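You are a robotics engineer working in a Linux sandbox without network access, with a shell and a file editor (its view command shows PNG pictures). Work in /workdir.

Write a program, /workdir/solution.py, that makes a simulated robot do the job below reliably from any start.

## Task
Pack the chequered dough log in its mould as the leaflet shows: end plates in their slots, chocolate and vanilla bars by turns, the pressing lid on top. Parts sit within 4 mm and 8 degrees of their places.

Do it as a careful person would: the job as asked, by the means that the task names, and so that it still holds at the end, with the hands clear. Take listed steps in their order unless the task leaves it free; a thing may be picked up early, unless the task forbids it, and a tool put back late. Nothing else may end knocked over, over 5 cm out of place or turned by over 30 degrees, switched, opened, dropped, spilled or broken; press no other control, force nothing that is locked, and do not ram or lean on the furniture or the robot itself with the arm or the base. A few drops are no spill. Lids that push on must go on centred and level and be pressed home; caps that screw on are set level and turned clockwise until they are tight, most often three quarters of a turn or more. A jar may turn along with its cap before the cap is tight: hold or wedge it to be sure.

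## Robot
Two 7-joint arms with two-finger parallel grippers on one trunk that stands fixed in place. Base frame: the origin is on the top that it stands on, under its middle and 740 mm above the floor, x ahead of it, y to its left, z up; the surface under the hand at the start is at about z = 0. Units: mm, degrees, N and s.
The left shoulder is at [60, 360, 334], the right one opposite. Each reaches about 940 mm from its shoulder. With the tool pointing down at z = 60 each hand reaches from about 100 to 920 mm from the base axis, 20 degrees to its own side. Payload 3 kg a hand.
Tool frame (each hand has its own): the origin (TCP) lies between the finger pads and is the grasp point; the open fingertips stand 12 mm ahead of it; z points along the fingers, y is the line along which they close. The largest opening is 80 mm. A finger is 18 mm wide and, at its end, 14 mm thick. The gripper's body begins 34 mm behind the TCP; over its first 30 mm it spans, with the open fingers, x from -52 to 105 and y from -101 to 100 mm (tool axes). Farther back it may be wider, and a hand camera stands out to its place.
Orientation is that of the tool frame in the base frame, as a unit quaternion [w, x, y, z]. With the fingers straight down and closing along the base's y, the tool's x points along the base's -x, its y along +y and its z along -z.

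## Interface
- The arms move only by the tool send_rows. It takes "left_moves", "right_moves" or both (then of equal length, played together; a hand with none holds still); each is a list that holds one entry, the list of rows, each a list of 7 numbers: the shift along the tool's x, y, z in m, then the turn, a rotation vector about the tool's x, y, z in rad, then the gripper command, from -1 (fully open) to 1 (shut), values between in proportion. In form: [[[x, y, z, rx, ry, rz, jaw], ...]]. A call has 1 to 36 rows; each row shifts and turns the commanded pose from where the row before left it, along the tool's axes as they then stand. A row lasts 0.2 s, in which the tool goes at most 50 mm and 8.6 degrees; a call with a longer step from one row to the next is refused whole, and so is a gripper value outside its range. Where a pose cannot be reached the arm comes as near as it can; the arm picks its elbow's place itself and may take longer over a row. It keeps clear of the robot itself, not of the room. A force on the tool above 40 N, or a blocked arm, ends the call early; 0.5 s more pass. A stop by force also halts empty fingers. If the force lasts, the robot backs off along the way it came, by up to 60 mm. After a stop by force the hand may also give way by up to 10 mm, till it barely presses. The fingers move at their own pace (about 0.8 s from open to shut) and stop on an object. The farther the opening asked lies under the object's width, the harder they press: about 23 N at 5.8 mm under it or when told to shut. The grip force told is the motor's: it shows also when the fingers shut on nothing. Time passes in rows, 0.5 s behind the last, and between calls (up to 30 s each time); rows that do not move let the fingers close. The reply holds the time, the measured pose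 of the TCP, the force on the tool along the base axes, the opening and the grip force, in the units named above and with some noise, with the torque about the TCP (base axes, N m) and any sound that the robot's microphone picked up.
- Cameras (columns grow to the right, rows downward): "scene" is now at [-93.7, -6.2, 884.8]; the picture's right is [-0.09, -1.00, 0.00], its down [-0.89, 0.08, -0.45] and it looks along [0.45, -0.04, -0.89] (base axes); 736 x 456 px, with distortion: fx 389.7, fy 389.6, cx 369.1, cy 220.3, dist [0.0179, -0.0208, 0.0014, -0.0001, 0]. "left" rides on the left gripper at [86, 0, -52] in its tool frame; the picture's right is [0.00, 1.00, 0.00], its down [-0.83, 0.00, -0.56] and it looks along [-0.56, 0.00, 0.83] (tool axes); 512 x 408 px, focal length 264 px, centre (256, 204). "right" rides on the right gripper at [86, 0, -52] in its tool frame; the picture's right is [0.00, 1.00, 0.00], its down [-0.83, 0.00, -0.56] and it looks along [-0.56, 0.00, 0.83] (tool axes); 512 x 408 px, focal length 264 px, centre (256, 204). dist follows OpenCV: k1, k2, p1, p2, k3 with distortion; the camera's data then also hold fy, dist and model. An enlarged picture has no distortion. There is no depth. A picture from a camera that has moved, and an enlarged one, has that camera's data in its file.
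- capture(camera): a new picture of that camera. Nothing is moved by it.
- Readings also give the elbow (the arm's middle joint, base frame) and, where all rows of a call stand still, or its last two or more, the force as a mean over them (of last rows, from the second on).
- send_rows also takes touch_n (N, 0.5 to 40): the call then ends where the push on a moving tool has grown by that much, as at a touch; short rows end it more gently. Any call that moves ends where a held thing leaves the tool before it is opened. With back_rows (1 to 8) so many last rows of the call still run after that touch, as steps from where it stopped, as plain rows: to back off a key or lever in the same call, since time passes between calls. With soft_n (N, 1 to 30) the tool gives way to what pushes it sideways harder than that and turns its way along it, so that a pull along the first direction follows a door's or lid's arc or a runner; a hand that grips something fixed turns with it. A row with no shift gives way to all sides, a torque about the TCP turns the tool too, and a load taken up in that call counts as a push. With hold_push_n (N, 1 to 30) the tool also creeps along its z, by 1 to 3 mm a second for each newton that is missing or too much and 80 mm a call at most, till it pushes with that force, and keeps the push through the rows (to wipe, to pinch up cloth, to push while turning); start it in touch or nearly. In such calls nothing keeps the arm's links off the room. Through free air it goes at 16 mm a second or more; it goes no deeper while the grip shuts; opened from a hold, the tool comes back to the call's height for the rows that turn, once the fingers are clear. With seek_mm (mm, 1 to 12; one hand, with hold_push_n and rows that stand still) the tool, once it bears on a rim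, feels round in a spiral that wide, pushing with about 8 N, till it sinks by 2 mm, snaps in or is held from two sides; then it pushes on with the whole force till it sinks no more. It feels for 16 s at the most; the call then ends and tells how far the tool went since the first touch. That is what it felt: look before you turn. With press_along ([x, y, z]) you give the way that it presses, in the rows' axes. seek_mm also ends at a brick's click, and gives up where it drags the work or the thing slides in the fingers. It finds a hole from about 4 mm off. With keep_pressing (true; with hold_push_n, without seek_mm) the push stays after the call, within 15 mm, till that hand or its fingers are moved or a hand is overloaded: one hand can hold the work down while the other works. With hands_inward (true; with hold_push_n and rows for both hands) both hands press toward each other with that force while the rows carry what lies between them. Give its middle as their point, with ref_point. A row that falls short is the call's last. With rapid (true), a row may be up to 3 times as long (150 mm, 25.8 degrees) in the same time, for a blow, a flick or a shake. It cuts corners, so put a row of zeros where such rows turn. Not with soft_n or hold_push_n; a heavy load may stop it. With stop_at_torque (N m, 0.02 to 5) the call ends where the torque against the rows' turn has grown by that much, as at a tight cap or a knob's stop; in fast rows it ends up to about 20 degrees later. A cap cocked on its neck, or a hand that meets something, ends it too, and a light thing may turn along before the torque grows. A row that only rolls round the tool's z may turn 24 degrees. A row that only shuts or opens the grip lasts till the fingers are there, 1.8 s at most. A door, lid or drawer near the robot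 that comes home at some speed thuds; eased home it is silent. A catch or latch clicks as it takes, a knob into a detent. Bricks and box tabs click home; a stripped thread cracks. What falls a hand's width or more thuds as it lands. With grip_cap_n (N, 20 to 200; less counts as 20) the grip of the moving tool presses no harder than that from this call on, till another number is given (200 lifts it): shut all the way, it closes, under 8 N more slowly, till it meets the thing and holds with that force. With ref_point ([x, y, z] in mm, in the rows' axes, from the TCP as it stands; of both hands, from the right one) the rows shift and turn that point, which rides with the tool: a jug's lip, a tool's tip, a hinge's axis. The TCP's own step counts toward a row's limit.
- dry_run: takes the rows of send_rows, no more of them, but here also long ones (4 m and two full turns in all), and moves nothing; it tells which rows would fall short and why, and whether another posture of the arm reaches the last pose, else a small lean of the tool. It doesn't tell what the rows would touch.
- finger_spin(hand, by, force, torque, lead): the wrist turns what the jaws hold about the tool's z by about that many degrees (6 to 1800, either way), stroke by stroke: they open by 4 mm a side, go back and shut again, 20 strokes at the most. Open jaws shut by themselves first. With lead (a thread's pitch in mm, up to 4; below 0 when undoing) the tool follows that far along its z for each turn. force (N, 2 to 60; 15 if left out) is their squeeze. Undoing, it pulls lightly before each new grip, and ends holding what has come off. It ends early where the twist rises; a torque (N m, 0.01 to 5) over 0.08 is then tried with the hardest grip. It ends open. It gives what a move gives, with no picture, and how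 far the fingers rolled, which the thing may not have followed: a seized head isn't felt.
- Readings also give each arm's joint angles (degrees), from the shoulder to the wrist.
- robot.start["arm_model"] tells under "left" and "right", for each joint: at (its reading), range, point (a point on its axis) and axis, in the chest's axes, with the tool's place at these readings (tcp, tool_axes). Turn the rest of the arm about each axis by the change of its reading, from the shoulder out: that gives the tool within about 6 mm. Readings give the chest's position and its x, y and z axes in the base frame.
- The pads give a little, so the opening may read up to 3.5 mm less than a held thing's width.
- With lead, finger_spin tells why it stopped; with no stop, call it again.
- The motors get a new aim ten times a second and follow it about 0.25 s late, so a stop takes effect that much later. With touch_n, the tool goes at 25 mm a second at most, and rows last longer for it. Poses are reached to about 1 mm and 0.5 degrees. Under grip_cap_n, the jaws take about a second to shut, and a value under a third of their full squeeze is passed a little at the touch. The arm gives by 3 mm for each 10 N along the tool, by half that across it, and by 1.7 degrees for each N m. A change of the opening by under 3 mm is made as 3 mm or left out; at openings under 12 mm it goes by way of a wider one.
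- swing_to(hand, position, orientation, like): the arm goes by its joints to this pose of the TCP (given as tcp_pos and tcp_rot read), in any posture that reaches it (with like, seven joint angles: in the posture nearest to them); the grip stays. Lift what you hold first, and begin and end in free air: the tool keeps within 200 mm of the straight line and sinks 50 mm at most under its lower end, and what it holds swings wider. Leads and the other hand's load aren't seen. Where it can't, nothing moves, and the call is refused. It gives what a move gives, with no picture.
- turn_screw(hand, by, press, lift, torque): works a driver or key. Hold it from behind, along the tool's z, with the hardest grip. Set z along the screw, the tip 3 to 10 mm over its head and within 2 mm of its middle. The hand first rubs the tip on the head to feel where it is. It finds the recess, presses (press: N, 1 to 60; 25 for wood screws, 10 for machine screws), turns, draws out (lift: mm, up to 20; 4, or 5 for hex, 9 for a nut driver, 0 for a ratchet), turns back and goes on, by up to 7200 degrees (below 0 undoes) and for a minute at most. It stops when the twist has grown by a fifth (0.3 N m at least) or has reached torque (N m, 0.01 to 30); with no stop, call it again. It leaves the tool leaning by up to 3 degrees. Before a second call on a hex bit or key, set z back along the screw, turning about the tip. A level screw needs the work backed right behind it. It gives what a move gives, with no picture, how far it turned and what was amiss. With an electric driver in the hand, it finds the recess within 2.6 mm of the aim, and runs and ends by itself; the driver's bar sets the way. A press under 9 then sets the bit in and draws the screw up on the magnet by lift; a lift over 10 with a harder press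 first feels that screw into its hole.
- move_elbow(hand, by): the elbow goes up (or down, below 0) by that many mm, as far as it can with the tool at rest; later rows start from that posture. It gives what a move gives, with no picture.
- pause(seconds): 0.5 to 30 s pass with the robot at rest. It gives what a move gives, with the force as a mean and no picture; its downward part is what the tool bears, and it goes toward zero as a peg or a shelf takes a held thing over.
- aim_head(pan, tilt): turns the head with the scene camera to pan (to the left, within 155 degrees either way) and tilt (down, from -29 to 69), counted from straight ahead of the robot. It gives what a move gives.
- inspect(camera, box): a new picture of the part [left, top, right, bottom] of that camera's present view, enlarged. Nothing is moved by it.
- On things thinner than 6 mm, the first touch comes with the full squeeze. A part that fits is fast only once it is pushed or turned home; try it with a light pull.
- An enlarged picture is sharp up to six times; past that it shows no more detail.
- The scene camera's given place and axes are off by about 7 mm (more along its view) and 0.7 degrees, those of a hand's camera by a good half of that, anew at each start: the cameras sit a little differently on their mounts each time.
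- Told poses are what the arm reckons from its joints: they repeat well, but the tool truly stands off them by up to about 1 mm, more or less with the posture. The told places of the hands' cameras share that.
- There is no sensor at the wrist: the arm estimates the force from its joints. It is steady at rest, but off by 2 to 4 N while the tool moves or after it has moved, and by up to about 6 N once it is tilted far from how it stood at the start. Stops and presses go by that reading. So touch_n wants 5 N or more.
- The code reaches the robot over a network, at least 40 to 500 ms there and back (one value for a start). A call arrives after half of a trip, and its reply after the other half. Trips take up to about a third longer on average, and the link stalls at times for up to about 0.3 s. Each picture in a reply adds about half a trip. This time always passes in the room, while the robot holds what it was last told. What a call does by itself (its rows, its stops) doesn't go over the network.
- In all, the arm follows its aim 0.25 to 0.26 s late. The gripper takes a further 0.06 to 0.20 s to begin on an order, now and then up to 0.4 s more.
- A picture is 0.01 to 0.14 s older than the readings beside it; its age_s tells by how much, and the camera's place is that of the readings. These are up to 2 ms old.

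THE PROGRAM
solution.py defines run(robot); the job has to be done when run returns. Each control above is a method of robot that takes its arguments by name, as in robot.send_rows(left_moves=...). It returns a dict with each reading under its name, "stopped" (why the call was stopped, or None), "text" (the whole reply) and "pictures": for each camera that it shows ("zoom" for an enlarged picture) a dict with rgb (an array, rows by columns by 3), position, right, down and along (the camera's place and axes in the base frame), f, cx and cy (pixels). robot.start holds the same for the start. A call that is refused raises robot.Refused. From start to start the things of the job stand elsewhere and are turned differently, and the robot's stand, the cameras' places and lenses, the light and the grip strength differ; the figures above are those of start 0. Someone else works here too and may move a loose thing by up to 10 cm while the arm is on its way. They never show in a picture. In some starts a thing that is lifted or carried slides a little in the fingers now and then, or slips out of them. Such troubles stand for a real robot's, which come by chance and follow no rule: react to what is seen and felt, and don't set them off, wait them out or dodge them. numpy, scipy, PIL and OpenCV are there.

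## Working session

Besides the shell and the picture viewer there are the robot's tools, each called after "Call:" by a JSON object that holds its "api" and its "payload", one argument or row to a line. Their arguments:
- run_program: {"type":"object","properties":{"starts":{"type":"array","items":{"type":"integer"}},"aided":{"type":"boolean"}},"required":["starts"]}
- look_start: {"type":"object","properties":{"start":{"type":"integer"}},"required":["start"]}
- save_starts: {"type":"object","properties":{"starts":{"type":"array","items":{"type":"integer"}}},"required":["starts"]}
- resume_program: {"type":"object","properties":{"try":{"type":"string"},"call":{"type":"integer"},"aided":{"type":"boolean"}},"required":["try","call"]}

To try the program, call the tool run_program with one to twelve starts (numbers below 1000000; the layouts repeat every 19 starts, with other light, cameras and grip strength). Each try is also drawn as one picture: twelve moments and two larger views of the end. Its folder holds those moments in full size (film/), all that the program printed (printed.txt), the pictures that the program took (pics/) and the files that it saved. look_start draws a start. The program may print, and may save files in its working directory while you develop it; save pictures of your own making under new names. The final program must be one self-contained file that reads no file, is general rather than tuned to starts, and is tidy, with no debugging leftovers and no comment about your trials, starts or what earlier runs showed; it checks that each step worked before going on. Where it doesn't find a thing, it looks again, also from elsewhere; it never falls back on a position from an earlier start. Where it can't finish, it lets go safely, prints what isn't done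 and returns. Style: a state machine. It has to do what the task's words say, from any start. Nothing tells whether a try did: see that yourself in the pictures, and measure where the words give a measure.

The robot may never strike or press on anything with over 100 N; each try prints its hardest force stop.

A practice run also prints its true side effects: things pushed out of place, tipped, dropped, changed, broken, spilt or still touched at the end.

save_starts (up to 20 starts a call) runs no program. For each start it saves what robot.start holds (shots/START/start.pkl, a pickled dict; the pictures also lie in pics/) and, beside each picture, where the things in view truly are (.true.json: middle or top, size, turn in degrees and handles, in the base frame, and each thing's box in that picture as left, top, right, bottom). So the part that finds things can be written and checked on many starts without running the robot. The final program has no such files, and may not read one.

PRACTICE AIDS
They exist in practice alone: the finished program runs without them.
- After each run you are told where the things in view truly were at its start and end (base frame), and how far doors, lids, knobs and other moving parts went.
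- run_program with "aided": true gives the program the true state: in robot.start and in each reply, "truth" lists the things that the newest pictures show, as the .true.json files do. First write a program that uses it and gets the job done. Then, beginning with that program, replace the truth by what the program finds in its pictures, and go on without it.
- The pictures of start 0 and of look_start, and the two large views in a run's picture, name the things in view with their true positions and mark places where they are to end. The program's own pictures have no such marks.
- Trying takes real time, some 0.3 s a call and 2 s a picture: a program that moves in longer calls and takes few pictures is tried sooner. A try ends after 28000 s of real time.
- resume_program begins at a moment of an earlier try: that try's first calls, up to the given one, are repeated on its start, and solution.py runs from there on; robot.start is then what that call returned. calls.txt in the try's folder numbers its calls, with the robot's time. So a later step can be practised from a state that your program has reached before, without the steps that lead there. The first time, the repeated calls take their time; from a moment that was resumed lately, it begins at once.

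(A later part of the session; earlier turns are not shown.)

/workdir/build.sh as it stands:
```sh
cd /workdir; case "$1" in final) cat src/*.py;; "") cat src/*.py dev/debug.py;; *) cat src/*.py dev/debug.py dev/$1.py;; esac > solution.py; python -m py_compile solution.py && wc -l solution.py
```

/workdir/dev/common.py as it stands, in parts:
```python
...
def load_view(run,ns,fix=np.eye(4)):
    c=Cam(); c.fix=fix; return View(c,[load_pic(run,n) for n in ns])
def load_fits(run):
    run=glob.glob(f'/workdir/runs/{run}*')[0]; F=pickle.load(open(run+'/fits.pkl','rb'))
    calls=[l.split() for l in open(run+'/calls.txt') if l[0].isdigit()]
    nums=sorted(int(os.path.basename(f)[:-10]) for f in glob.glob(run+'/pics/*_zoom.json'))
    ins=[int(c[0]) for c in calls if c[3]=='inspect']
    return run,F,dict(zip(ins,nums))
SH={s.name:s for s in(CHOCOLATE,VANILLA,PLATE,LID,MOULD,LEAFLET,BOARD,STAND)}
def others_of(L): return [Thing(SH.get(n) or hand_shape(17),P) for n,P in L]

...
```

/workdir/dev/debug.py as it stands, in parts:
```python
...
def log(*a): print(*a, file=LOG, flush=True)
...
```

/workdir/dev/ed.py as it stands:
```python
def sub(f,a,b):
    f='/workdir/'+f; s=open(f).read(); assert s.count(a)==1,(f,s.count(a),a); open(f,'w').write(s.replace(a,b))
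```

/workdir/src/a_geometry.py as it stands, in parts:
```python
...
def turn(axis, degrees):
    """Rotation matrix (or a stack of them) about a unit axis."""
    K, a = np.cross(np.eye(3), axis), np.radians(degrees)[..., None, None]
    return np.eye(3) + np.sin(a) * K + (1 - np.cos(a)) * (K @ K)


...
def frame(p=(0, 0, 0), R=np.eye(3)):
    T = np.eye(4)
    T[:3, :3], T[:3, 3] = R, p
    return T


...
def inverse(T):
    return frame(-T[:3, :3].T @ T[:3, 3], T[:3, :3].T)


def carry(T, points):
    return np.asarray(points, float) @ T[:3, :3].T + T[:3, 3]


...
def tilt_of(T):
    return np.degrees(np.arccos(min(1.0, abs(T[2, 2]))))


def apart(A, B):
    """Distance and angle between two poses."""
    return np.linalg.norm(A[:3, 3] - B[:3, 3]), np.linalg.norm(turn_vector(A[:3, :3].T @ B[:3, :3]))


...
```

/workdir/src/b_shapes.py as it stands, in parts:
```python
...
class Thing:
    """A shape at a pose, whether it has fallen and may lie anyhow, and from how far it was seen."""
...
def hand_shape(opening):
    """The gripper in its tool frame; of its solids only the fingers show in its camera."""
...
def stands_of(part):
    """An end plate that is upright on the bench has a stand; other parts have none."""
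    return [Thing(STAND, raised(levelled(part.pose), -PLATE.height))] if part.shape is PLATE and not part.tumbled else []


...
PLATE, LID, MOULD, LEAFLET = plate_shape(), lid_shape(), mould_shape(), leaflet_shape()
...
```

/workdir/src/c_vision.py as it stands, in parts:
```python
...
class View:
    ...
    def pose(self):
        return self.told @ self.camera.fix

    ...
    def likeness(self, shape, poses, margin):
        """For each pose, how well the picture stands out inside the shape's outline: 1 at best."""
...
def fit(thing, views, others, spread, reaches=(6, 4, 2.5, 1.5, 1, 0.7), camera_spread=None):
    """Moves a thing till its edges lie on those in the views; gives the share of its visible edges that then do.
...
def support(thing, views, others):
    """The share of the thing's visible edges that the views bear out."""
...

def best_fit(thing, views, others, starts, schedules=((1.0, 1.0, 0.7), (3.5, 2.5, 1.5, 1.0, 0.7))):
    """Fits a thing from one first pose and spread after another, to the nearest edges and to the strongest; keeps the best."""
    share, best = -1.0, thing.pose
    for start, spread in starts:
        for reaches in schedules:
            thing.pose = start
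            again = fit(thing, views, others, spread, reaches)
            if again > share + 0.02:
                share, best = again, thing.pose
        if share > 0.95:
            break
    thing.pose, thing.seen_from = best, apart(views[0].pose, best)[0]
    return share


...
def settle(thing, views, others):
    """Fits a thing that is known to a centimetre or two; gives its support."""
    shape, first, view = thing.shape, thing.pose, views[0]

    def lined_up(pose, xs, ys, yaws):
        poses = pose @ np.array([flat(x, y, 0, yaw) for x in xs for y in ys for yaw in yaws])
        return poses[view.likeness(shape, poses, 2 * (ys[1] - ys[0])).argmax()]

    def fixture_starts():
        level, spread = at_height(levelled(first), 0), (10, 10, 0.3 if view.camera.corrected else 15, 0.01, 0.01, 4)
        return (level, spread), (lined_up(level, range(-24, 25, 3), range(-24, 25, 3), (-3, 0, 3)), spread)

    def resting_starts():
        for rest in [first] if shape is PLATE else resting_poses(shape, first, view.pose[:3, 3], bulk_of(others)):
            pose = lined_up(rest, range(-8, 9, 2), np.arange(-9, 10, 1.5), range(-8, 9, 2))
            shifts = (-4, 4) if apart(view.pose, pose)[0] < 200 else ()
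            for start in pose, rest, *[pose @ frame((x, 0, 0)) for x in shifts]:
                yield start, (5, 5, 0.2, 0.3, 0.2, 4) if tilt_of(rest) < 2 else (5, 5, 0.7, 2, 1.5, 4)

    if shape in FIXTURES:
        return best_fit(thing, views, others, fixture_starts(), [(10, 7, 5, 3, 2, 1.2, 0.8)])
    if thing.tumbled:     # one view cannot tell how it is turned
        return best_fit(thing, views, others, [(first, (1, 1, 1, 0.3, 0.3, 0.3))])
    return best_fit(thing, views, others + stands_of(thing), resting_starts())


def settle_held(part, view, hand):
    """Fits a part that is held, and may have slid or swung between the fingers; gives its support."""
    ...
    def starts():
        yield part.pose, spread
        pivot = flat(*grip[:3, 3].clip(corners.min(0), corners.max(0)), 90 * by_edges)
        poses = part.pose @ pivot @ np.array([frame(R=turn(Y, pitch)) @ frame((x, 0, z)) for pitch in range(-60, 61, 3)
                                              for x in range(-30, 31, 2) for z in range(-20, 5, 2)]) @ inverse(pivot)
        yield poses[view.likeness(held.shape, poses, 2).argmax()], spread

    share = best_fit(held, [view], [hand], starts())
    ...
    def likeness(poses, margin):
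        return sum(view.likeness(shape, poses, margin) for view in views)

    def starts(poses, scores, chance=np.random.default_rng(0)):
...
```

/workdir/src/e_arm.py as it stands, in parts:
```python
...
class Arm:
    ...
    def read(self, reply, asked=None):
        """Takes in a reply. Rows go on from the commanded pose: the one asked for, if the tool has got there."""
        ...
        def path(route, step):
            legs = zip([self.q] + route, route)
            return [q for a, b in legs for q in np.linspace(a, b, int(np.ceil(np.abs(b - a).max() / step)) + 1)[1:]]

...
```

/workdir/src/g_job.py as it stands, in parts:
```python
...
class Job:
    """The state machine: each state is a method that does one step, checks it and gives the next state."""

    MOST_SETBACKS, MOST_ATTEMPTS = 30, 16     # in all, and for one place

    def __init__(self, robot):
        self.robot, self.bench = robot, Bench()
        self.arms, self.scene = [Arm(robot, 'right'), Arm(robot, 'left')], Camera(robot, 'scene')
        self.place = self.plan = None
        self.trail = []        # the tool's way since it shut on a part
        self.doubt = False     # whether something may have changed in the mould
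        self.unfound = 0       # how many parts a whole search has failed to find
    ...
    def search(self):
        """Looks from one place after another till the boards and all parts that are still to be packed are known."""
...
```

```bash
cd /workdir; cat dev/vs.py; python dev/vs.py 033_start62 2 800 083 086 054 138; ls dev/*.py | tr '\n' ' '; cat dev/refit.py | head -30
```

```text
import sys,glob,cv2,numpy as np
run=glob.glob(f'/workdir/runs/{sys.argv[1]}*')[0]; n=int(sys.argv[2]); w=int(sys.argv[3])
ims=[]
for a in sys.argv[4:]:
    im=cv2.imread(f'{run}/v{int(a):03d}.jpg' if a[0]!='p' else glob.glob(f'{run}/pics/{int(a[1:]):03d}_*.png')[0]); im=cv2.resize(im,(w,int(w*im.shape[0]/im.shape[1])),interpolation=cv2.INTER_AREA if w<im.shape[1] else cv2.INTER_CUBIC)
    ims.append(cv2.putText(im,a,(5,22),0,.7,(0,255,255),2))
H=max(i.shape[0] for i in ims); out=np.zeros((H*((len(ims)+n-1)//n),w*n,3),np.uint8)
for k,i in enumerate(ims): out[k//n*H:k//n*H+i.shape[0],k%n*w:k%n*w+w]=i
cv2.imwrite('/workdir/dev/a.png',out)
dev/b1.py dev/b2.py dev/b3.py dev/b4.py dev/b5.py dev/c1.py dev/common.py dev/debug.py dev/dragtest.py dev/drop.py dev/e1.py dev/e10.py dev/e11.py dev/e2.py dev/e3.py dev/e4.py dev/e5.py dev/e6.py dev/e7.py dev/e8.py dev/e9.py dev/ed.py dev/h0.py dev/h1.py dev/h2.py dev/h3.py dev/h4.py dev/k1.py dev/keep.py dev/kin.py dev/l1.py dev/l2.py dev/lib0.py dev/meas.py dev/meas2.py dev/only.py dev/p1.py dev/p10.py dev/p11.py dev/p12.py dev/p2.py dev/p3.py dev/p4.py dev/p5.py dev/p6.py dev/p7.py dev/p8.py dev/p9.py dev/q1.py dev/q2.py dev/r1.py dev/rect.py dev/refit.py dev/s0.py dev/s1.py dev/s2.py dev/s3.py dev/s4.py dev/survey.py dev/t1.py dev/tile.py dev/top.py dev/u0.py dev/u1.py dev/u2.py dev/u3.py dev/v1.py dev/v2.py dev/vs.py dev/w0.py dev/w1.py dev/w2.py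 dev/w3.py dev/w4.py dev/w5.py exec(open('/workdir/dev/common.py').read())
run,F,M=load_fits(sys.argv[1]); ims=[]
for n,name,sh,first,last,fix,oth in F:
    if sys.argv[2] not in sh or n-1 in M or n+1 in M or n not in M: continue
    v=load_view(run,[M[n]],fix); v.camera.corrected=True; O=others_of(oth); t=Thing(SH[sh],first)
    if name=='settle': s=settle(t,[v],O)
    elif name=='settle_held': s=settle_held(t,v,O[0])
    else:
        if n+2 not in M: continue
        s=best_fit(t,[v,load_view(run,[M[n+2]],fix)],O,(2,2,.5,.5,.5,2),[first@frame((x,0,0)) for x in(0,-3,3)])
    print(n,name,round(s,2),t.pose[:3,3].round(1),round(tilt_of(t.pose),1),'was',last[:3,3].round(1)); ims.append(draw(v,[t],O))
sheet(ims,4)
```

View /workdir/dev/a.png

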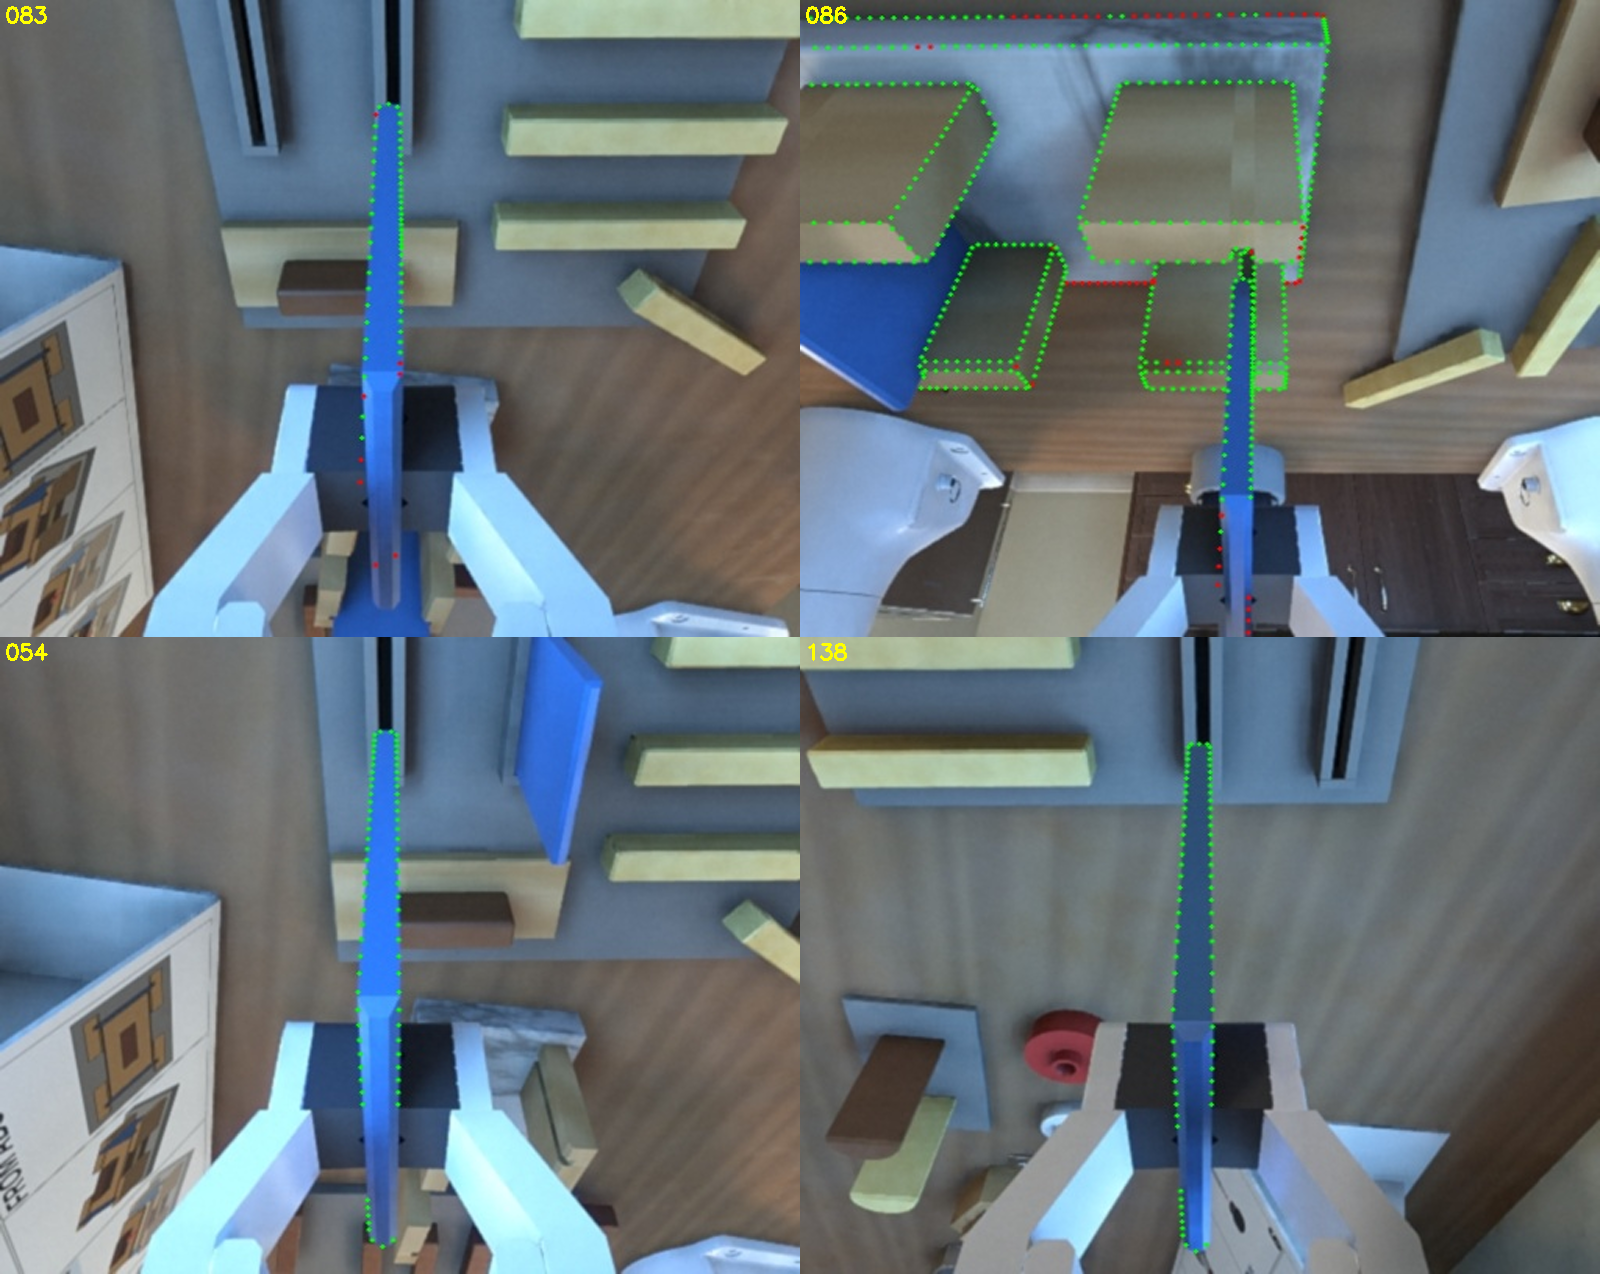

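```bash
cd /workdir; grep -h "settle_held end plate" runs/02[4-9]*/log.txt runs/03[0-3]*/log.txt | wc -l; grep "settle_held end plate" runs/02[4-9]*/log.txt runs/03[0-3]*/log.txt | python -c "
import sys,re,numpy as np
for l in sys.stdin:
    m=re.search(r'plate (\S+) at .* moved \[(.*?)\] err \[(.*?)\] (\S+) tilt (\S+)/(\d+)',l)
    if not m: continue
    mv=np.array(m[2].split(),float); e=np.array(m[3].split(),float)
    if np.linalg.norm(e)>2.2 or abs(mv[4])>3 or np.abs(mv[:3]).max()>3 or float(m[1])<.85: print(l.strip()[5:190].replace('/log.txt:  ','').replace('settle_held end plate ',''))
"
```

```text
140
025_start17 v47 0.91 at [ 461.  -261.8  164.1] moved [-0.3 -0.1 -0.   0.3  0.   0.5] err [-0.   3.2  0.1] 0.6 tilt 0.1/0
025_start17 v98 0.91 at [306.3 -71.9 154.4] moved [  2.9   0.1  -8.4  -0.7 -10.2   0.7] err [-5.7 -0.9  0.4] -45.7 tilt 10.4/89
025_start17 v141 0.35 at [226.1 -93.2 142.9] moved [-14.    0.3 -21.6  -0.2  39.    0.3] err [-29.9  -6.2 109.9] -3.7 tilt 34.7/90 TUMBLED
025_start17 v173 0.74 at [262.9 -83.2 162.9] moved [-0.4 -0.  -0.4  0.1 -0.3 -0.5] err [6.9 3.8 7.9] -89.3 tilt 0.3/90
025_start17 v176 0.71 at [371.  -15.2 133.2] moved [ 0.  -0.   0.2 -0.1  0.3  0.1] err [7.  1.8 8.2] -14.2 tilt 0.5/90
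025_start17 v178 0.72 at [368.6 -13.7 132.8] moved [-0.   0.1 -0.1  0.3 -0.4 -0.1] err [7.6 2.3 8.8] -66.9 tilt 0.6/90
025_start17 v217 0.87 at [ 400.1 -262.   162.3] moved [ 0.   0.  -0.4  0.1  0.7  0.4] err [ 0.1  3.  -0.7] 0.1 tilt 0.6/1
025_start17 v220 0.90 at [371.5 -13.4 132.7] moved [-3.1  0.5 -0.9 -0.4 -0.8  0.2] err [-0.5 -0.4 -1.3] 0.5 tilt 1.0/1
025_start17 v266 0.75 at [263.2 -83.  148.8] moved [ 17.9  -0.  -14.2  -0.1 -47.9   0.3] err [ 7.2  4.  -6.2] 59.7 tilt 48.0/90
025_start17 v269 0.75 at [372.4 114.6 116.1] moved [ -2.1   0.4 -16.6  -0.6 -15.1  -0.5] err [ -1.6   1.6 -26.9] 0.3 tilt 15.1/42
025_start17 v271 0.79 at [369.9 114.6 132.6] moved [-0.1 -0.1 -0.1 -0.2 -0.3 -0.4] err [  5.9   0.6 -26.4] 0.4 tilt 0.5/27
025_start5 v82 0.79 at [ 414.5 -250.   164.3] moved [ 0.3  0.4  0.2 -0.1  0.9 -0.1] err [ 0.5 -0.   0.3] -0.4 tilt 1.1/0
026_start17 v178 1.00 at [ 343.5 -224.3  124.6] moved [ 0.1  0.   0.  -0.   0.2 -0.3] err [-1.5  1.7 -0.4] 0.3 tilt 89.7/90 TUMBLED
026_start17 v181 1.00 at [368.3   0.6  93.3] moved [ 0.2  1.9  0.3  2.9 -0.3  0.1] err [-1.7  1.6  0.3] 0.5 tilt 87.2/87 TUMBLED
026_start17 v183 1.00 at [368.9  -0.2  94. ] moved [ 0.1  0.1 -0.  -0.  -0.2  0.1] err [-1.1  1.8 -1. ] 0.6 tilt 89.8/90 TUMBLED
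026_start17 v212 0.94 at [368.9 -12.9 134.9] moved [ 0.   0.4 -2.   0.7  0.2 -0.1] err [0.9 1.1 1.9] 0.7 tilt 0.7/179 TUMBLED
027_start15 v61 0.88 at [ 424.  -211.6  162.3] moved [ 0.5 -0.1 -0.3  0.1  0.5  0.3] err [-0.   2.4 -0.7] 0.9 tilt 0.5/0
028_start14 v90 0.95 at [ 456.5 -365.6  163.1] moved [-3.3 -1.  -0.1  0.   0.7  0.2] err [-0.5 -0.6  0.1] -0.4 tilt 0.5/1
033_start62 v83 0.88 at [ 414.7 -244.4  161.7] moved [ 6.8  0.2 -1.9  0.8 23.8  0.3] err [-0.3  5.6 -1.3] 0.5 tilt 23.8/0
033_start62 v86 0.79 at [370.4 -13.4 133.7] moved [-0.1  0.2  0.2  0.6  0.1 -0.1] err [-5.6  0.6  1.7] 0.2 tilt 0.6/24
033_start64 v81 0.98 at [ 412.5 -209.6  163.3] moved [-3.1 -0.4  0.1  0.2  0.3 -0.5] err [0.5 0.4 0.3] -0.2 tilt 0.6/0
033_start70 v82 0.93 at [ 408.4 -274.4  163.8] moved [-0.1 -0.5  0.  -0.1  0.3 -0.1] err [-0.6  2.6 -1.2] 0.2 tilt 0.5/0
033_start70 v85 0.99 at [369.4 -14.4 132.6] moved [-0.  -0.   0.  -0.1  0.6 -0.2] err [-2.6 -0.4 -1.4] -0.3 tilt 0.6/0
```

```bash
cd /workdir; python - <<'E'
import re,glob,numpy as np
np.set_printoptions(precision=1,suppress=True,linewidth=200)
for f in sorted(glob.glob('runs/02[4-9]*/log.txt')+glob.glob('runs/03[0-3]*/log.txt')):
    st=None; row=[]; 
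    for l in open(f):
        if l[0].isalpha():
            st=l.split()[0]; pl='end plate' in l; first=True
            if st in('check','recover') and row: print(f[5:-8],*row,st); row=[]
            continue
        if pl and st in('approach','close_in','grasp','bring') and first and 'end plate' in l and 'TUMB' not in l:
            m=re.search(r'plate (\S+) at .* err \[(.*?)\] (\S+) tilt',l)
            if m:
                e=np.array(m[2].split(),float); row.append(f'{st[:2]}{m[1]} {e[0] if st=="bring" else e[1]:4.1f}/{e[2]:4.1f}'); first=False
E
```

```text
024_start12 ap1.00  0.4/-0.1 cl0.97 -0.6/-0.1 gr0.96 -0.9/ 0.5 br1.00  0.8/ 0.4 check
024_start12 ap0.98  0.3/-0.1 cl0.95  0.3/-0.1 gr1.00  0.4/ 0.2 br1.00 -0.6/-0.4 check
024_start14 ap1.00  0.6/-0.1 cl0.97 -0.5/-0.1 gr0.93  0.0/ 0.1 br1.00 -0.5/ 0.4 check
024_start14 ap1.00 -0.3/-0.1 cl0.97 -0.1/-0.1 gr1.00  0.1/ 0.1 recover
024_start15 ap1.00  0.1/-0.1 cl0.90 -0.6/-0.1 gr0.88 -0.6/-0.3 br0.94  0.4/ 0.4 check
024_start15 ap0.98 -1.1/-0.1 cl1.00 -0.7/-0.1 gr0.95 -0.9/-0.6 br0.97  0.4/ 0.1 check
024_start16 ap0.98  0.9/-0.1 cl1.00 -0.9/-0.1 gr0.85 -1.4/-0.6 br0.94 -0.9/-1.1 check
024_start16 ap1.00  0.5/-0.1 cl0.97  1.7/-0.0 gr0.95  1.3/-0.5 br0.97 -0.9/ 0.2 check
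024_start2 ap1.00  0.7/-0.1 cl0.99 -0.0/-0.1 gr0.95  0.6/-0.2 br0.98 -0.8/-0.1 check
024_start2 ap1.00  0.4/-0.1 cl0.95  1.9/-0.1 gr1.00  0.9/ 0.4 br0.97 -1.1/ 0.6 check
024_start3 ap1.00  0.8/-0.1 cl1.00 -0.2/-0.1 gr0.88 -1.0/ 0.2 br0.94 -0.6/ 0.9 check
024_start3 ap0.96 -0.6/-0.1 cl1.00 -1.6/-0.1 gr0.95 -1.5/-1.5 br0.91  1.4/-0.3 check
025_start17 ap0.98  1.1/-0.1 cl0.97  2.9/-0.1 gr0.91  3.2/ 0.1 recover
025_start17 ap0.77  0.2/ 8.0 cl0.82 -2.2/ 8.0 gr0.91 -0.9/ 0.4 recover
025_start17 ap0.98 -0.7/ 8.0 cl0.86  3.3/ 8.0 gr0.74  3.8/ 7.9 br0.71  7.0/ 8.2 recover
025_start17 ap0.98  1.4/-0.1 cl0.75  3.2/-0.1 gr0.87  3.0/-0.7 br0.90 -0.5/-1.3 check
025_start17 ap0.91  1.6/ 8.0 cl0.93 -1.2/ 8.0 gr0.75  4.0/-6.2 br0.75 -1.6/-26.9 recover
025_start4 ap0.97 -0.0/-0.1 cl0.86 -0.6/-0.1 gr0.96 -0.8/ 0.8 recover
025_start4 ap1.00  0.4/-0.1 cl0.87 -0.2/-0.1 gr0.94 -0.6/-0.4 recover
025_start4 ap0.41 -7.3/31.9 ap0.16 -26.0/36.9 recover
025_start4 ap0.18 -9.4/31.9 recover
025_start5 ap1.00  1.0/-0.1 cl0.80  0.4/-0.1 gr0.89 -0.0/ 0.3 recover
025_start5 ap0.96  1.0/-0.1 cl0.90 -0.6/-0.1 gr0.79 -0.0/ 0.3 recover
026_start17 ap0.98  1.3/-0.1 cl0.96  2.9/-0.1 gr0.89  0.1/-0.1 recover
026_start17 ap1.00  1.7/-0.1 cl0.88  3.4/-0.1 gr0.89  0.4/ 0.5 recover
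026_start4 ap1.00 -0.1/-0.1 cl0.84  2.7/-0.1 gr0.94 -0.4/-0.3 recover
026_start4 ap0.94 -0.0/-0.1 cl0.86 -0.4/-0.1 gr0.94 -1.0/-0.0 recover
027_start14 ap0.98  0.6/-0.1 cl0.86 -0.2/-0.1 gr0.94  0.1/-0.2 br1.00 -0.8/-0.3 check
027_start14 ap0.95 -0.3/-0.1 cl0.86  0.8/-0.1 gr0.98 -0.8/-0.2 br1.00 -0.3/-0.8 check
027_start15 ap1.00  0.4/-0.1 cl0.97  2.4/-0.1 gr0.88  2.4/-0.7 br0.95  0.2/ 0.1 check
027_start15 ap0.95 -1.3/-0.1 cl0.91 -3.6/-0.1 gr0.90 -0.5/-0.7 br0.89  0.2/-0.2 check
027_start2 ap0.93  0.9/-0.1 cl0.87 -0.2/-0.1 gr0.94  0.5/ 0.2 br0.99 -0.7/ 0.3 check
027_start2 ap0.96  0.6/-0.1 cl0.87  1.4/-0.1 gr0.99  1.0/-0.7 br0.96 -0.2/ 0.5 check
027_start3 ap0.98  0.4/-0.1 cl0.82  2.7/-0.1 gr0.93  0.0/-0.7 br0.98 -0.4/-1.2 check
027_start3 ap1.00  0.4/-0.1 cl0.91 -1.8/-0.2 gr1.00  0.4/ 0.1 br0.95 -0.7/ 0.3 check
028_start14 ap0.88 -1.4/-0.1 cl0.86 -3.0/-0.1 gr0.99 -0.2/-0.4 br1.00  0.8/ 0.1 check
028_start14 ap0.97  0.5/-0.1 cl0.94  2.7/-0.1 gr0.95 -0.6/ 0.1 br1.00 -1.0/ 0.4 check
028_start15 ap0.98  0.2/-0.1 cl0.97  2.6/-0.1 gr0.86 -0.2/-0.3 br0.93  0.5/-0.6 check
028_start15 ap0.97 -1.2/-0.1 cl0.85 -0.4/-0.1 gr0.95  0.0/-0.3 br0.91  0.5/ 0.4 check
028_start2 ap1.00  0.9/-0.1 cl0.88  3.7/-0.1 gr0.86  1.6/ 0.3 br1.00 -0.5/ 0.2 check
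028_start2 ap0.98  0.6/-0.1 cl0.87 -2.5/-0.1 gr1.00  0.3/-0.7 br1.00 -0.3/ 0.2 check
028_start3 ap0.99  0.5/-0.1 cl0.78 -2.6/-0.1 gr0.90 -0.4/-0.5 br0.96 -1.1/-0.7 check
028_start3 ap1.00  0.3/-0.1 cl0.76 -3.8/-0.1 gr0.95  0.4/-0.3 br0.94 -0.0/-0.2 check
032_start59 ap0.97  0.1/-0.1 cl0.86 -2.6/-0.1 gr0.93 -0.7/-0.3 br1.00  0.3/ 0.3 check
032_start59 ap0.99 -1.0/-0.1 cl0.86  0.2/-0.1 gr1.00  0.5/ 0.4 br0.94 -0.4/-0.1 check
032_start64 ap1.00  0.3/-0.0 cl0.89 -0.4/-0.0 gr0.98 -1.2/-0.0 br0.97  1.5/ 0.8 check
032_start64 ap0.95  0.1/-0.0 cl0.87 -0.5/-0.0 gr0.97 -1.1/-0.2 br0.98  0.5/ 0.6 check
032_start67 ap1.00  1.1/-0.1 cl0.87 -1.9/-0.1 gr0.90  0.2/ 0.7 br0.97  0.4/ 1.1 check
032_start67 ap0.99  1.4/-0.1 cl0.87  0.4/-0.1 gr0.89  0.1/ 0.5 br0.97 -0.5/-0.4 check
032_start68 ap1.00  0.5/-0.1 cl0.89  3.0/-0.1 gr1.00 -0.4/ 0.3 br1.00  0.7/ 0.2 check
032_start68 ap0.95 -1.3/-0.1 cl0.85 -3.9/-0.1 gr1.00 -0.3/-0.1 br0.97  0.5/-0.3 check
032_start70 ap0.98  0.7/-0.1 cl0.88 -0.1/-0.1 gr0.96 -0.5/-0.1 br1.00 -0.6/-0.1 check
032_start70 ap0.98  0.6/-0.1 cl0.87 -0.6/-0.1 gr0.91 -0.1/ 0.3 br0.99  0.4/ 0.1 check
032_start74 ap1.00  0.7/-0.1 cl0.86  0.1/-0.1 gr0.99  0.2/-0.4 br0.97  0.0/-0.3 check
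032_start74 ap0.96  0.8/-0.1 cl0.87  0.2/-0.0 gr0.97  0.3/ 0.0 br1.00  0.1/ 0.1 check
033_start61 ap0.99 -0.5/-0.1 cl0.79  1.5/-0.1 gr0.88 -0.8/ 0.1 br0.98 -0.1/ 0.1 check
033_start61 ap1.00 -0.9/-0.1 cl1.00 -0.4/-0.0 gr1.00 -1.1/ 0.3 br1.00 -0.7/-0.3 check
033_start62 ap0.99  1.3/-0.1 cl0.88 -2.1/-0.1 gr1.00  0.3/-0.3 br0.99 -0.3/ 0.0 check
033_start62 ap1.00  0.9/-0.1 cl0.90 -0.6/-0.1 gr0.88  5.6/-1.3 br0.79 -5.6/ 1.7 recover
033_start64 ap0.98  0.2/-0.0 cl0.84 -1.9/-0.0 gr1.00 -0.6/ 0.3 br0.99  0.2/ 0.5 check
033_start64 ap1.00 -0.2/-0.1 cl0.91  5.5/-0.0 gr0.98  0.4/ 0.3 br0.99 -0.1/ 0.1 check
033_start68 ap1.00  0.6/-0.1 cl0.89  3.2/-0.1 gr0.99  0.2/-0.1 br1.00  1.0/ 0.6 check
033_start68 ap0.98 -2.4/-0.1 cl0.87 -0.7/-0.1 gr1.00 -0.4/ 0.5 br0.97  0.8/ 0.7 check
033_start70 ap0.98  1.2/-0.1 cl0.85 -2.0/-0.1 gr0.95 -0.1/ 0.6 br0.97  0.0/-0.0 check
033_start70 ap0.96  0.4/-0.1 cl0.84  2.5/-0.1 gr0.93  2.6/-1.2 br0.99 -2.6/-1.4 recover
033_start75 ap1.00  1.0/-0.1 cl0.90 -0.2/-0.1 gr0.95 -0.2/-0.3 br1.00  0.0/ 1.0 check
033_start75 ap0.95 -0.5/-0.1 cl0.89 -0.9/-0.0 gr0.99 -0.2/-0.4 br0.98 -0.1/ 1.0 check
```

```bash
cd /workdir; python - <<'E'
exec(open('dev/ed.py').read())
sub('src/c_vision.py',"""        poses = part.pose @ pivot @ np.array([frame(R=turn(Y, pitch)) @ frame((x, 0, z)) for pitch in range(-60, 61, 3)
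                                              for x in range(-30, 31, 2) for z in range(-20, 5, 2)]) @ inverse(pivot)
        yield poses[view.likeness(held.shape, poses, 2).argmax()], spread
""","""        slips = np.array(list(itertools.product(range(-60, 61, 3), range(-30, 31, 2), range(-20, 5, 2))))
        poses = part.pose @ pivot @ np.array([frame(R=turn(Y, pitch)) @ frame((x, 0, z)) for pitch, x, z in slips]) @ inverse(pivot)
        unlikely = np.abs(slips[:, 0]) / (120 if part.shape is PLATE else 1000)     # seen edge on, a plate may look swung
        yield poses[(view.likeness(held.shape, poses, 2) - unlikely).argmax()], spread
""")
sub('src/c_vision.py',"""    return best_fit(thing, views, others + stands_of(thing), resting_starts())
""","""    x, y, z = carry(inverse(first), view.pose[:3, 3])
    if shape is PLATE and abs(y) < 10 and np.hypot(x, z) < 200:     # edge on, it cannot tell where a plate stands along its width
        return best_fit(thing, views, others + stands_of(thing), [(first, (0.01, 3, 0.2, 0.3, 0.2, 3))])
    return best_fit(thing, views, others + stands_of(thing), resting_starts())
""")
E
cat > dev/h5.py <<'E'
exec(open('/workdir/dev/common.py').read())
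import re
for r in sys.argv[2:]:
  for run in sorted(glob.glob(f'/workdir/runs/{r}*')):
    try: run,F,M=load_fits(os.path.basename(run))
    except Exception: continue
    L=open(run+'/log.txt').read()
    for n,name,sh,first,last,fix,oth in F:
        if sys.argv[1] not in sh or name!='settle_held' or n not in M: continue
        m=re.search(rf'v{n} settle_held {sh} (\S+) .* err \[(.*?)\] (\S+) tilt (\S+)/(\d+)( *TUMB)?',L)
        if not m: continue
        true=last[:3,3]-np.array(m[2].split(),float)
        v=load_view(run,[M[n]],fix); v.camera.corrected=True; hand=Thing(hand_shape(5 if 'plate' in sh else 17),oth[0][1]); t=Thing(SH[sh],first)
        s=settle_held(t,v,hand)
        if max(apart(t.pose,last))>.7: print(run[14:],n,m[1],f'{s:.2f}','err was',last[:3,3]-true,'now',t.pose[:3,3]-true,'tilt',m[4],round(tilt_of(t.pose),1),m[5],m[6] or '',flush=True)
E
export OMP_NUM_THREADS=1 OPENBLAS_NUM_THREADS=1; (timeout 550 python dev/h5.py plate 025 026 027 028 032 033 > dev/p2a.out 2>&1 & timeout 550 python dev/h5.py bar 033 032 028 > dev/p2b.out 2>&1; wait); cat dev/p2a.out; echo; cat dev/p2b.out
```

```text
025_start17 47 0.91 0.94 err was [0.  3.2 0.1] now [ 0.65 -1.46  1.99] tilt 0.1 0.6 0 
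025_start17 98 0.91 0.95 err was [-5.7 -0.9  0.4] now [-4.56 -0.86 -3.38] tilt 10.4 1.9 89 
025_start17 141 0.35 0.32 err was [-29.9  -6.2 109.9] now [-17.02  -2.75 132.75] tilt 34.7 4.3 90  TUMB
025_start17 173 0.74 0.80 err was [6.9 3.8 7.9] now [5.06 3.01 1.98] tilt 0.3 0.5 90 
025_start17 266 0.75 0.91 err was [ 7.2  4.  -6.2] now [ -0.1    2.07 -11.69] tilt 48.0 0.8 90 
025_start17 269 0.75 0.79 err was [ -1.6   1.6 -26.9] now [  8.17   1.41 -30.23] tilt 15.1 0.3 42 
025_start5 82 0.79 0.84 err was [0.5 0.  0.3] now [ 0.33 -0.73 -0.07] tilt 1.1 0.8 0 
026_start17 212 0.94 0.90 err was [0.9 1.1 1.9] now [0.87 1.04 0.17] tilt 0.7 0.7 179  TUMB
027_start15 94 0.90 0.95 err was [-0.6 -0.5 -0.7] now [-0.67 -2.87 -1.52] tilt 0.5 0.2 0 
027_start15 97 0.89 0.93 err was [ 0.2 -0.6 -0.2] now [ 1.8  -0.7  -0.56] tilt 0.4 0.1 0 
032_start67 78 0.89 0.86 err was [0.5 0.1 0.5] now [ -0.26   6.94 -15.03] tilt 0.2 0.7 0 
033_start62 83 0.88 0.88 err was [-0.3  5.6 -1.3] now [  0.47   5.18 -14.98] tilt 23.8 0.2 0 

033_start64 467 0.86 0.90 err was [ 1.4 -0.7  0.8] now [ 1.79 -0.28 -0.1 ] tilt 1.0 0.2 90 
028_start15 125 0.93 0.93 err was [-0.2 -1.8  2.1] now [-0.06 -1.03 -0.19] tilt 0.7 0.7 1 
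028_start2 448 0.82 0.90 err was [-1.5  0.6  0. ] now [-1.6   0.69 -0.88] tilt 0.4 2.3 0 
```

```bash
cd /workdir; python - <<'E'
exec(open('dev/ed.py').read())
sub('src/c_vision.py',"""        slips = np.array(list(itertools.product(range(-60, 61, 3), range(-30, 31, 2), range(-20, 5, 2))))
        poses = part.pose @ pivot @ np.array([frame(R=turn(Y, pitch)) @ frame((x, 0, z)) for pitch, x, z in slips]) @ inverse(pivot)
        unlikely = np.abs(slips[:, 0]) / (120 if part.shape is PLATE else 1000)     # seen edge on, a plate may look swung
        yield poses[(view.likeness(held.shape, poses, 2) - unlikely).argmax()], spread

    share = best_fit(held, [view], [hand], starts())
""","""        poses = part.pose @ pivot @ np.array([frame(R=turn(Y, pitch)) @ frame((x, 0, z)) for pitch in range(-60, 61, 3)
                                              for x in range(-30, 31, 2) for z in range(-20, 5, 2)]) @ inverse(pivot)
        yield poses[view.likeness(held.shape, poses, 2).argmax()], spread

    share = best_fit(held, [view], [hand], starts(), lead=0.1 if part.shape is PLATE else 0)     # edge on, many poses look alike
""")
sub('src/c_vision.py',"""def best_fit(thing, views, others, starts, schedules=((1.0, 1.0, 0.7), (3.5, 2.5, 1.5, 1.0, 0.7))):
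    \"\"\"Fits a thing from one first pose and spread after another, to the nearest edges and to the strongest; keeps the best.\"\"\"
    share, best = -1.0, thing.pose
    for start, spread in starts:
        for reaches in schedules:
            thing.pose = start
            again = fit(thing, views, others, spread, reaches)
            if again > share + 0.02:
                share, best = again, thing.pose
        if share > 0.95:
            break
""","""def best_fit(thing, views, others, starts, schedules=((1.0, 1.0, 0.7), (3.5, 2.5, 1.5, 1.0, 0.7)), lead=0.0):
    \"\"\"Fits a thing from one first pose and spread after another, to the nearest edges and to the strongest.

    Keeps the best fit, where an earlier start has a lead over a later one, and gives its support.
    \"\"\"
    share, best, to_beat = -1.0, thing.pose, -1.0
    for start, spread in starts:
        for reaches in schedules:
            thing.pose = start
            again = fit(thing, views, others, spread, reaches)
            if again > to_beat:
                share, best, to_beat = again, thing.pose, again + 0.02
        to_beat += lead
        if to_beat > 0.97:
            break
""")
sub('dev/h5.py',"hand=Thing(hand_shape(5 if 'plate' in sh else 17),oth[0][1])","hand=Thing(hand_shape(round(float(re.findall(r' w (\\S+) ',L[:m.start()])[-1]))),oth[0][1])")
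E
export OMP_NUM_THREADS=1 OPENBLAS_NUM_THREADS=1; timeout 550 python dev/h5.py plate 025 026 027 028 032 033
```

```text
025_start17 98 0.91 0.82 err was [-5.7 -0.9  0.4] now [-9.42 -1.25  8.19] tilt 10.4 2.2 89 
025_start17 141 0.35 0.31 err was [-29.9  -6.2 109.9] now [-16.96  -2.83 132.57] tilt 34.7 4.1 90  TUMB
025_start17 266 0.75 0.64 err was [ 7.2  4.  -6.2] now [-9.89 -0.8   8.06] tilt 48.0 0.8 90 
025_start17 269 0.75 0.72 err was [ -1.6   1.6 -26.9] now [ -3.68   2.04 -10.14] tilt 15.1 0.1 42 
026_start17 212 0.94 0.90 err was [0.9 1.1 1.9] now [0.88 0.98 0.12] tilt 0.7 0.5 179  TUMB
033_start62 83 0.88 0.80 err was [-0.3  5.6 -1.3] now [ 0.98 -0.94  0.5 ] tilt 23.8 0.4 0 
```

```bash
cd /workdir; cat > dev/h6.py <<'E'
exec(open('/workdir/dev/common.py').read())
import re
np.set_printoptions(precision=1)
for r in sys.argv[1:]:
  for run in sorted(glob.glob(f'/workdir/runs/{r}*')):
    try: run,F,M=load_fits(os.path.basename(run))
    except Exception: continue
    L=open(run+'/log.txt').read(); out=[]
    for n,name,sh,first,last,fix,oth in F:
        if 'plate' not in sh or name!='settle' or n not in M: continue
        m=re.search(rf'v{n} settle {sh} (\S+) .* err \[(.*?)\] (\S+) tilt (\S+)/(\d+)( *TUMB)?',L)
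        if not m or m[6]: continue
        true=last[:3,3]-np.array(m[2].split(),float)
        v=load_view(run,[M[n]],fix); v.camera.corrected=True; t=Thing(SH[sh],first)
        if apart(v.pose,first)[0]>200: continue
        s=settle(t,[v],[o if o.shape.name!='hand' else Thing(hand_shape(15),o.pose) for o in others_of(oth)])
        out.append(f'{m[1]}>{s:.2f} {(t.pose[:3,3]-true)[:2]}')
    print(run[14:],*out,flush=True)
E
export OMP_NUM_THREADS=1 OPENBLAS_NUM_THREADS=1; timeout 550 python dev/h6.py 027 028 032 033
```

```text
027_start14 0.86>0.87 [-0.2  0.5] 0.86>0.87 [-0.1 -0.3]
027_start15 0.97>0.94 [-0.3  0.3] 0.91>0.89 [-1.  -1.3]
027_start2 0.87>0.85 [0.4 1. ] 0.87>0.85 [-0.   0.6]
027_start3 0.82>0.72 [-1.   0.4] 0.91>0.90 [0.4 0.4]
028_start14 0.86>0.83 [-0.7 -1.4] 0.94>0.85 [0.9 0.5]
028_start15 0.97>0.94 [-0.4  0.2] 0.85>0.88 [-0.1 -1.2]
028_start2 0.88>0.90 [-0.2  0.8] 0.96>0.96 [-0.5  3.7] 0.87>0.85 [0.1 0.6] 0.90>0.89 [ 0.3 -2.4]
028_start3 0.78>0.66 [-0.9  0.5] 0.80>0.79 [-0.6 -2.6] 0.76>0.78 [-0.1  0.2] 0.85>0.76 [ 0.7 -3.8]
032_start59 0.86>0.85 [0.2 0.1] 0.86>0.85 [-0.1 -1. ]
032_start64 0.89>0.88 [0.3 0.3] 0.87>0.88 [0.3 0.2]
032_start67 0.87>0.81 [-0.9  1.1] 0.89>0.87 [-0.5 -1.9] 0.87>0.86 [-0.4  1.3]
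032_start68 0.89>0.87 [1.2 0.5] 0.85>0.84 [ 0.6 -1.3]
032_start70 0.88>0.88 [-0.2  0.7] 0.87>0.84 [-0.5  0.7]
032_start74 0.86>0.88 [-0.4  0.8] 0.87>0.86 [-0.1  0.8]
033_start61 0.79>0.75 [ 0.3 -0.6] 1.00>1.00 [-0.6 -0.4]
033_start62 0.88>0.78 [-0.2  1.2] 0.86>0.87 [ 0.1 -2.1] 0.90>0.89 [-0.5  3.4] 0.90>0.88 [0.9 0.8]
033_start64 0.84>0.88 [0.5 0.2] 0.91>0.88 [ 0.5 -0.2] 0.82>0.79 [0.7 5.5] 0.91>0.87 [ 0.5 -0. ]
033_start68 0.89>0.67 [1.2 0.8] 0.87>0.84 [ 0.5 -2.5]
033_start70 0.85>0.67 [-0.2  1.2] 0.81>0.80 [-0.5 -2. ] 0.84>0.78 [-0.3  0.4]
033_start75 0.90>0.90 [-0.7  0.8] 0.89>0.88 [ 0.4 -0.5]
```

```bash
cd /workdir; python - <<'E'
exec(open('dev/ed.py').read())
sub('src/c_vision.py',"""    x, y, z = carry(inverse(first), view.pose[:3, 3])
    if shape is PLATE and abs(y) < 10 and np.hypot(x, z) < 200:     # edge on, it cannot tell where a plate stands along its width
        return best_fit(thing, views, others + stands_of(thing), [(first, (0.01, 3, 0.2, 0.3, 0.2, 3))])
    return best_fit(thing, views, others + stands_of(thing), resting_starts())
""","""    share, eye = best_fit(thing, views, others + stands_of(thing), resting_starts()), carry(inverse(first), view.pose[:3, 3])
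    if shape is PLATE and abs(eye[1]) < 10 and np.linalg.norm(eye) < 200:     # edge on, a shift along its width doesn't show
        thing.pose = thing.pose @ frame(X * carry(inverse(thing.pose), first[:3, 3]))
    return share
""")
sub('src/g_job.py',"MOST_SETBACKS, MOST_ATTEMPTS = 30, 16 ","MOST_SETBACKS, MOST_ATTEMPTS = 40, 24 ")
E
export OMP_NUM_THREADS=1 OPENBLAS_NUM_THREADS=1; timeout 550 python dev/h6.py 033; sh build.sh
```

```text
033_start61 0.79>0.79 [-0.2 -0.6] 1.00>1.00 [-0.6 -0.4]
033_start62 0.88>0.88 [-0.4  1.2] 0.86>0.86 [ 0.1 -2.1] 0.90>0.90 [-0.5  3.4] 0.90>0.90 [0.8 0.8]
033_start64 0.84>0.84 [0.5 0.2] 0.91>0.91 [ 0.9 -0.2] 0.82>0.82 [0.5 5.5] 0.91>0.91 [ 0.5 -0. ]
033_start68 0.89>0.89 [0.9 0.8] 0.87>0.87 [ 0.5 -2.5]
033_start70 0.85>0.85 [-0.2  1.2] 0.81>0.81 [-0.3 -2. ] 0.84>0.84 [-0.4  0.5]
033_start75 0.90>0.90 [-0.7  0.8] 0.89>0.89 [ 0.4 -0.5]
1843 solution.py
```

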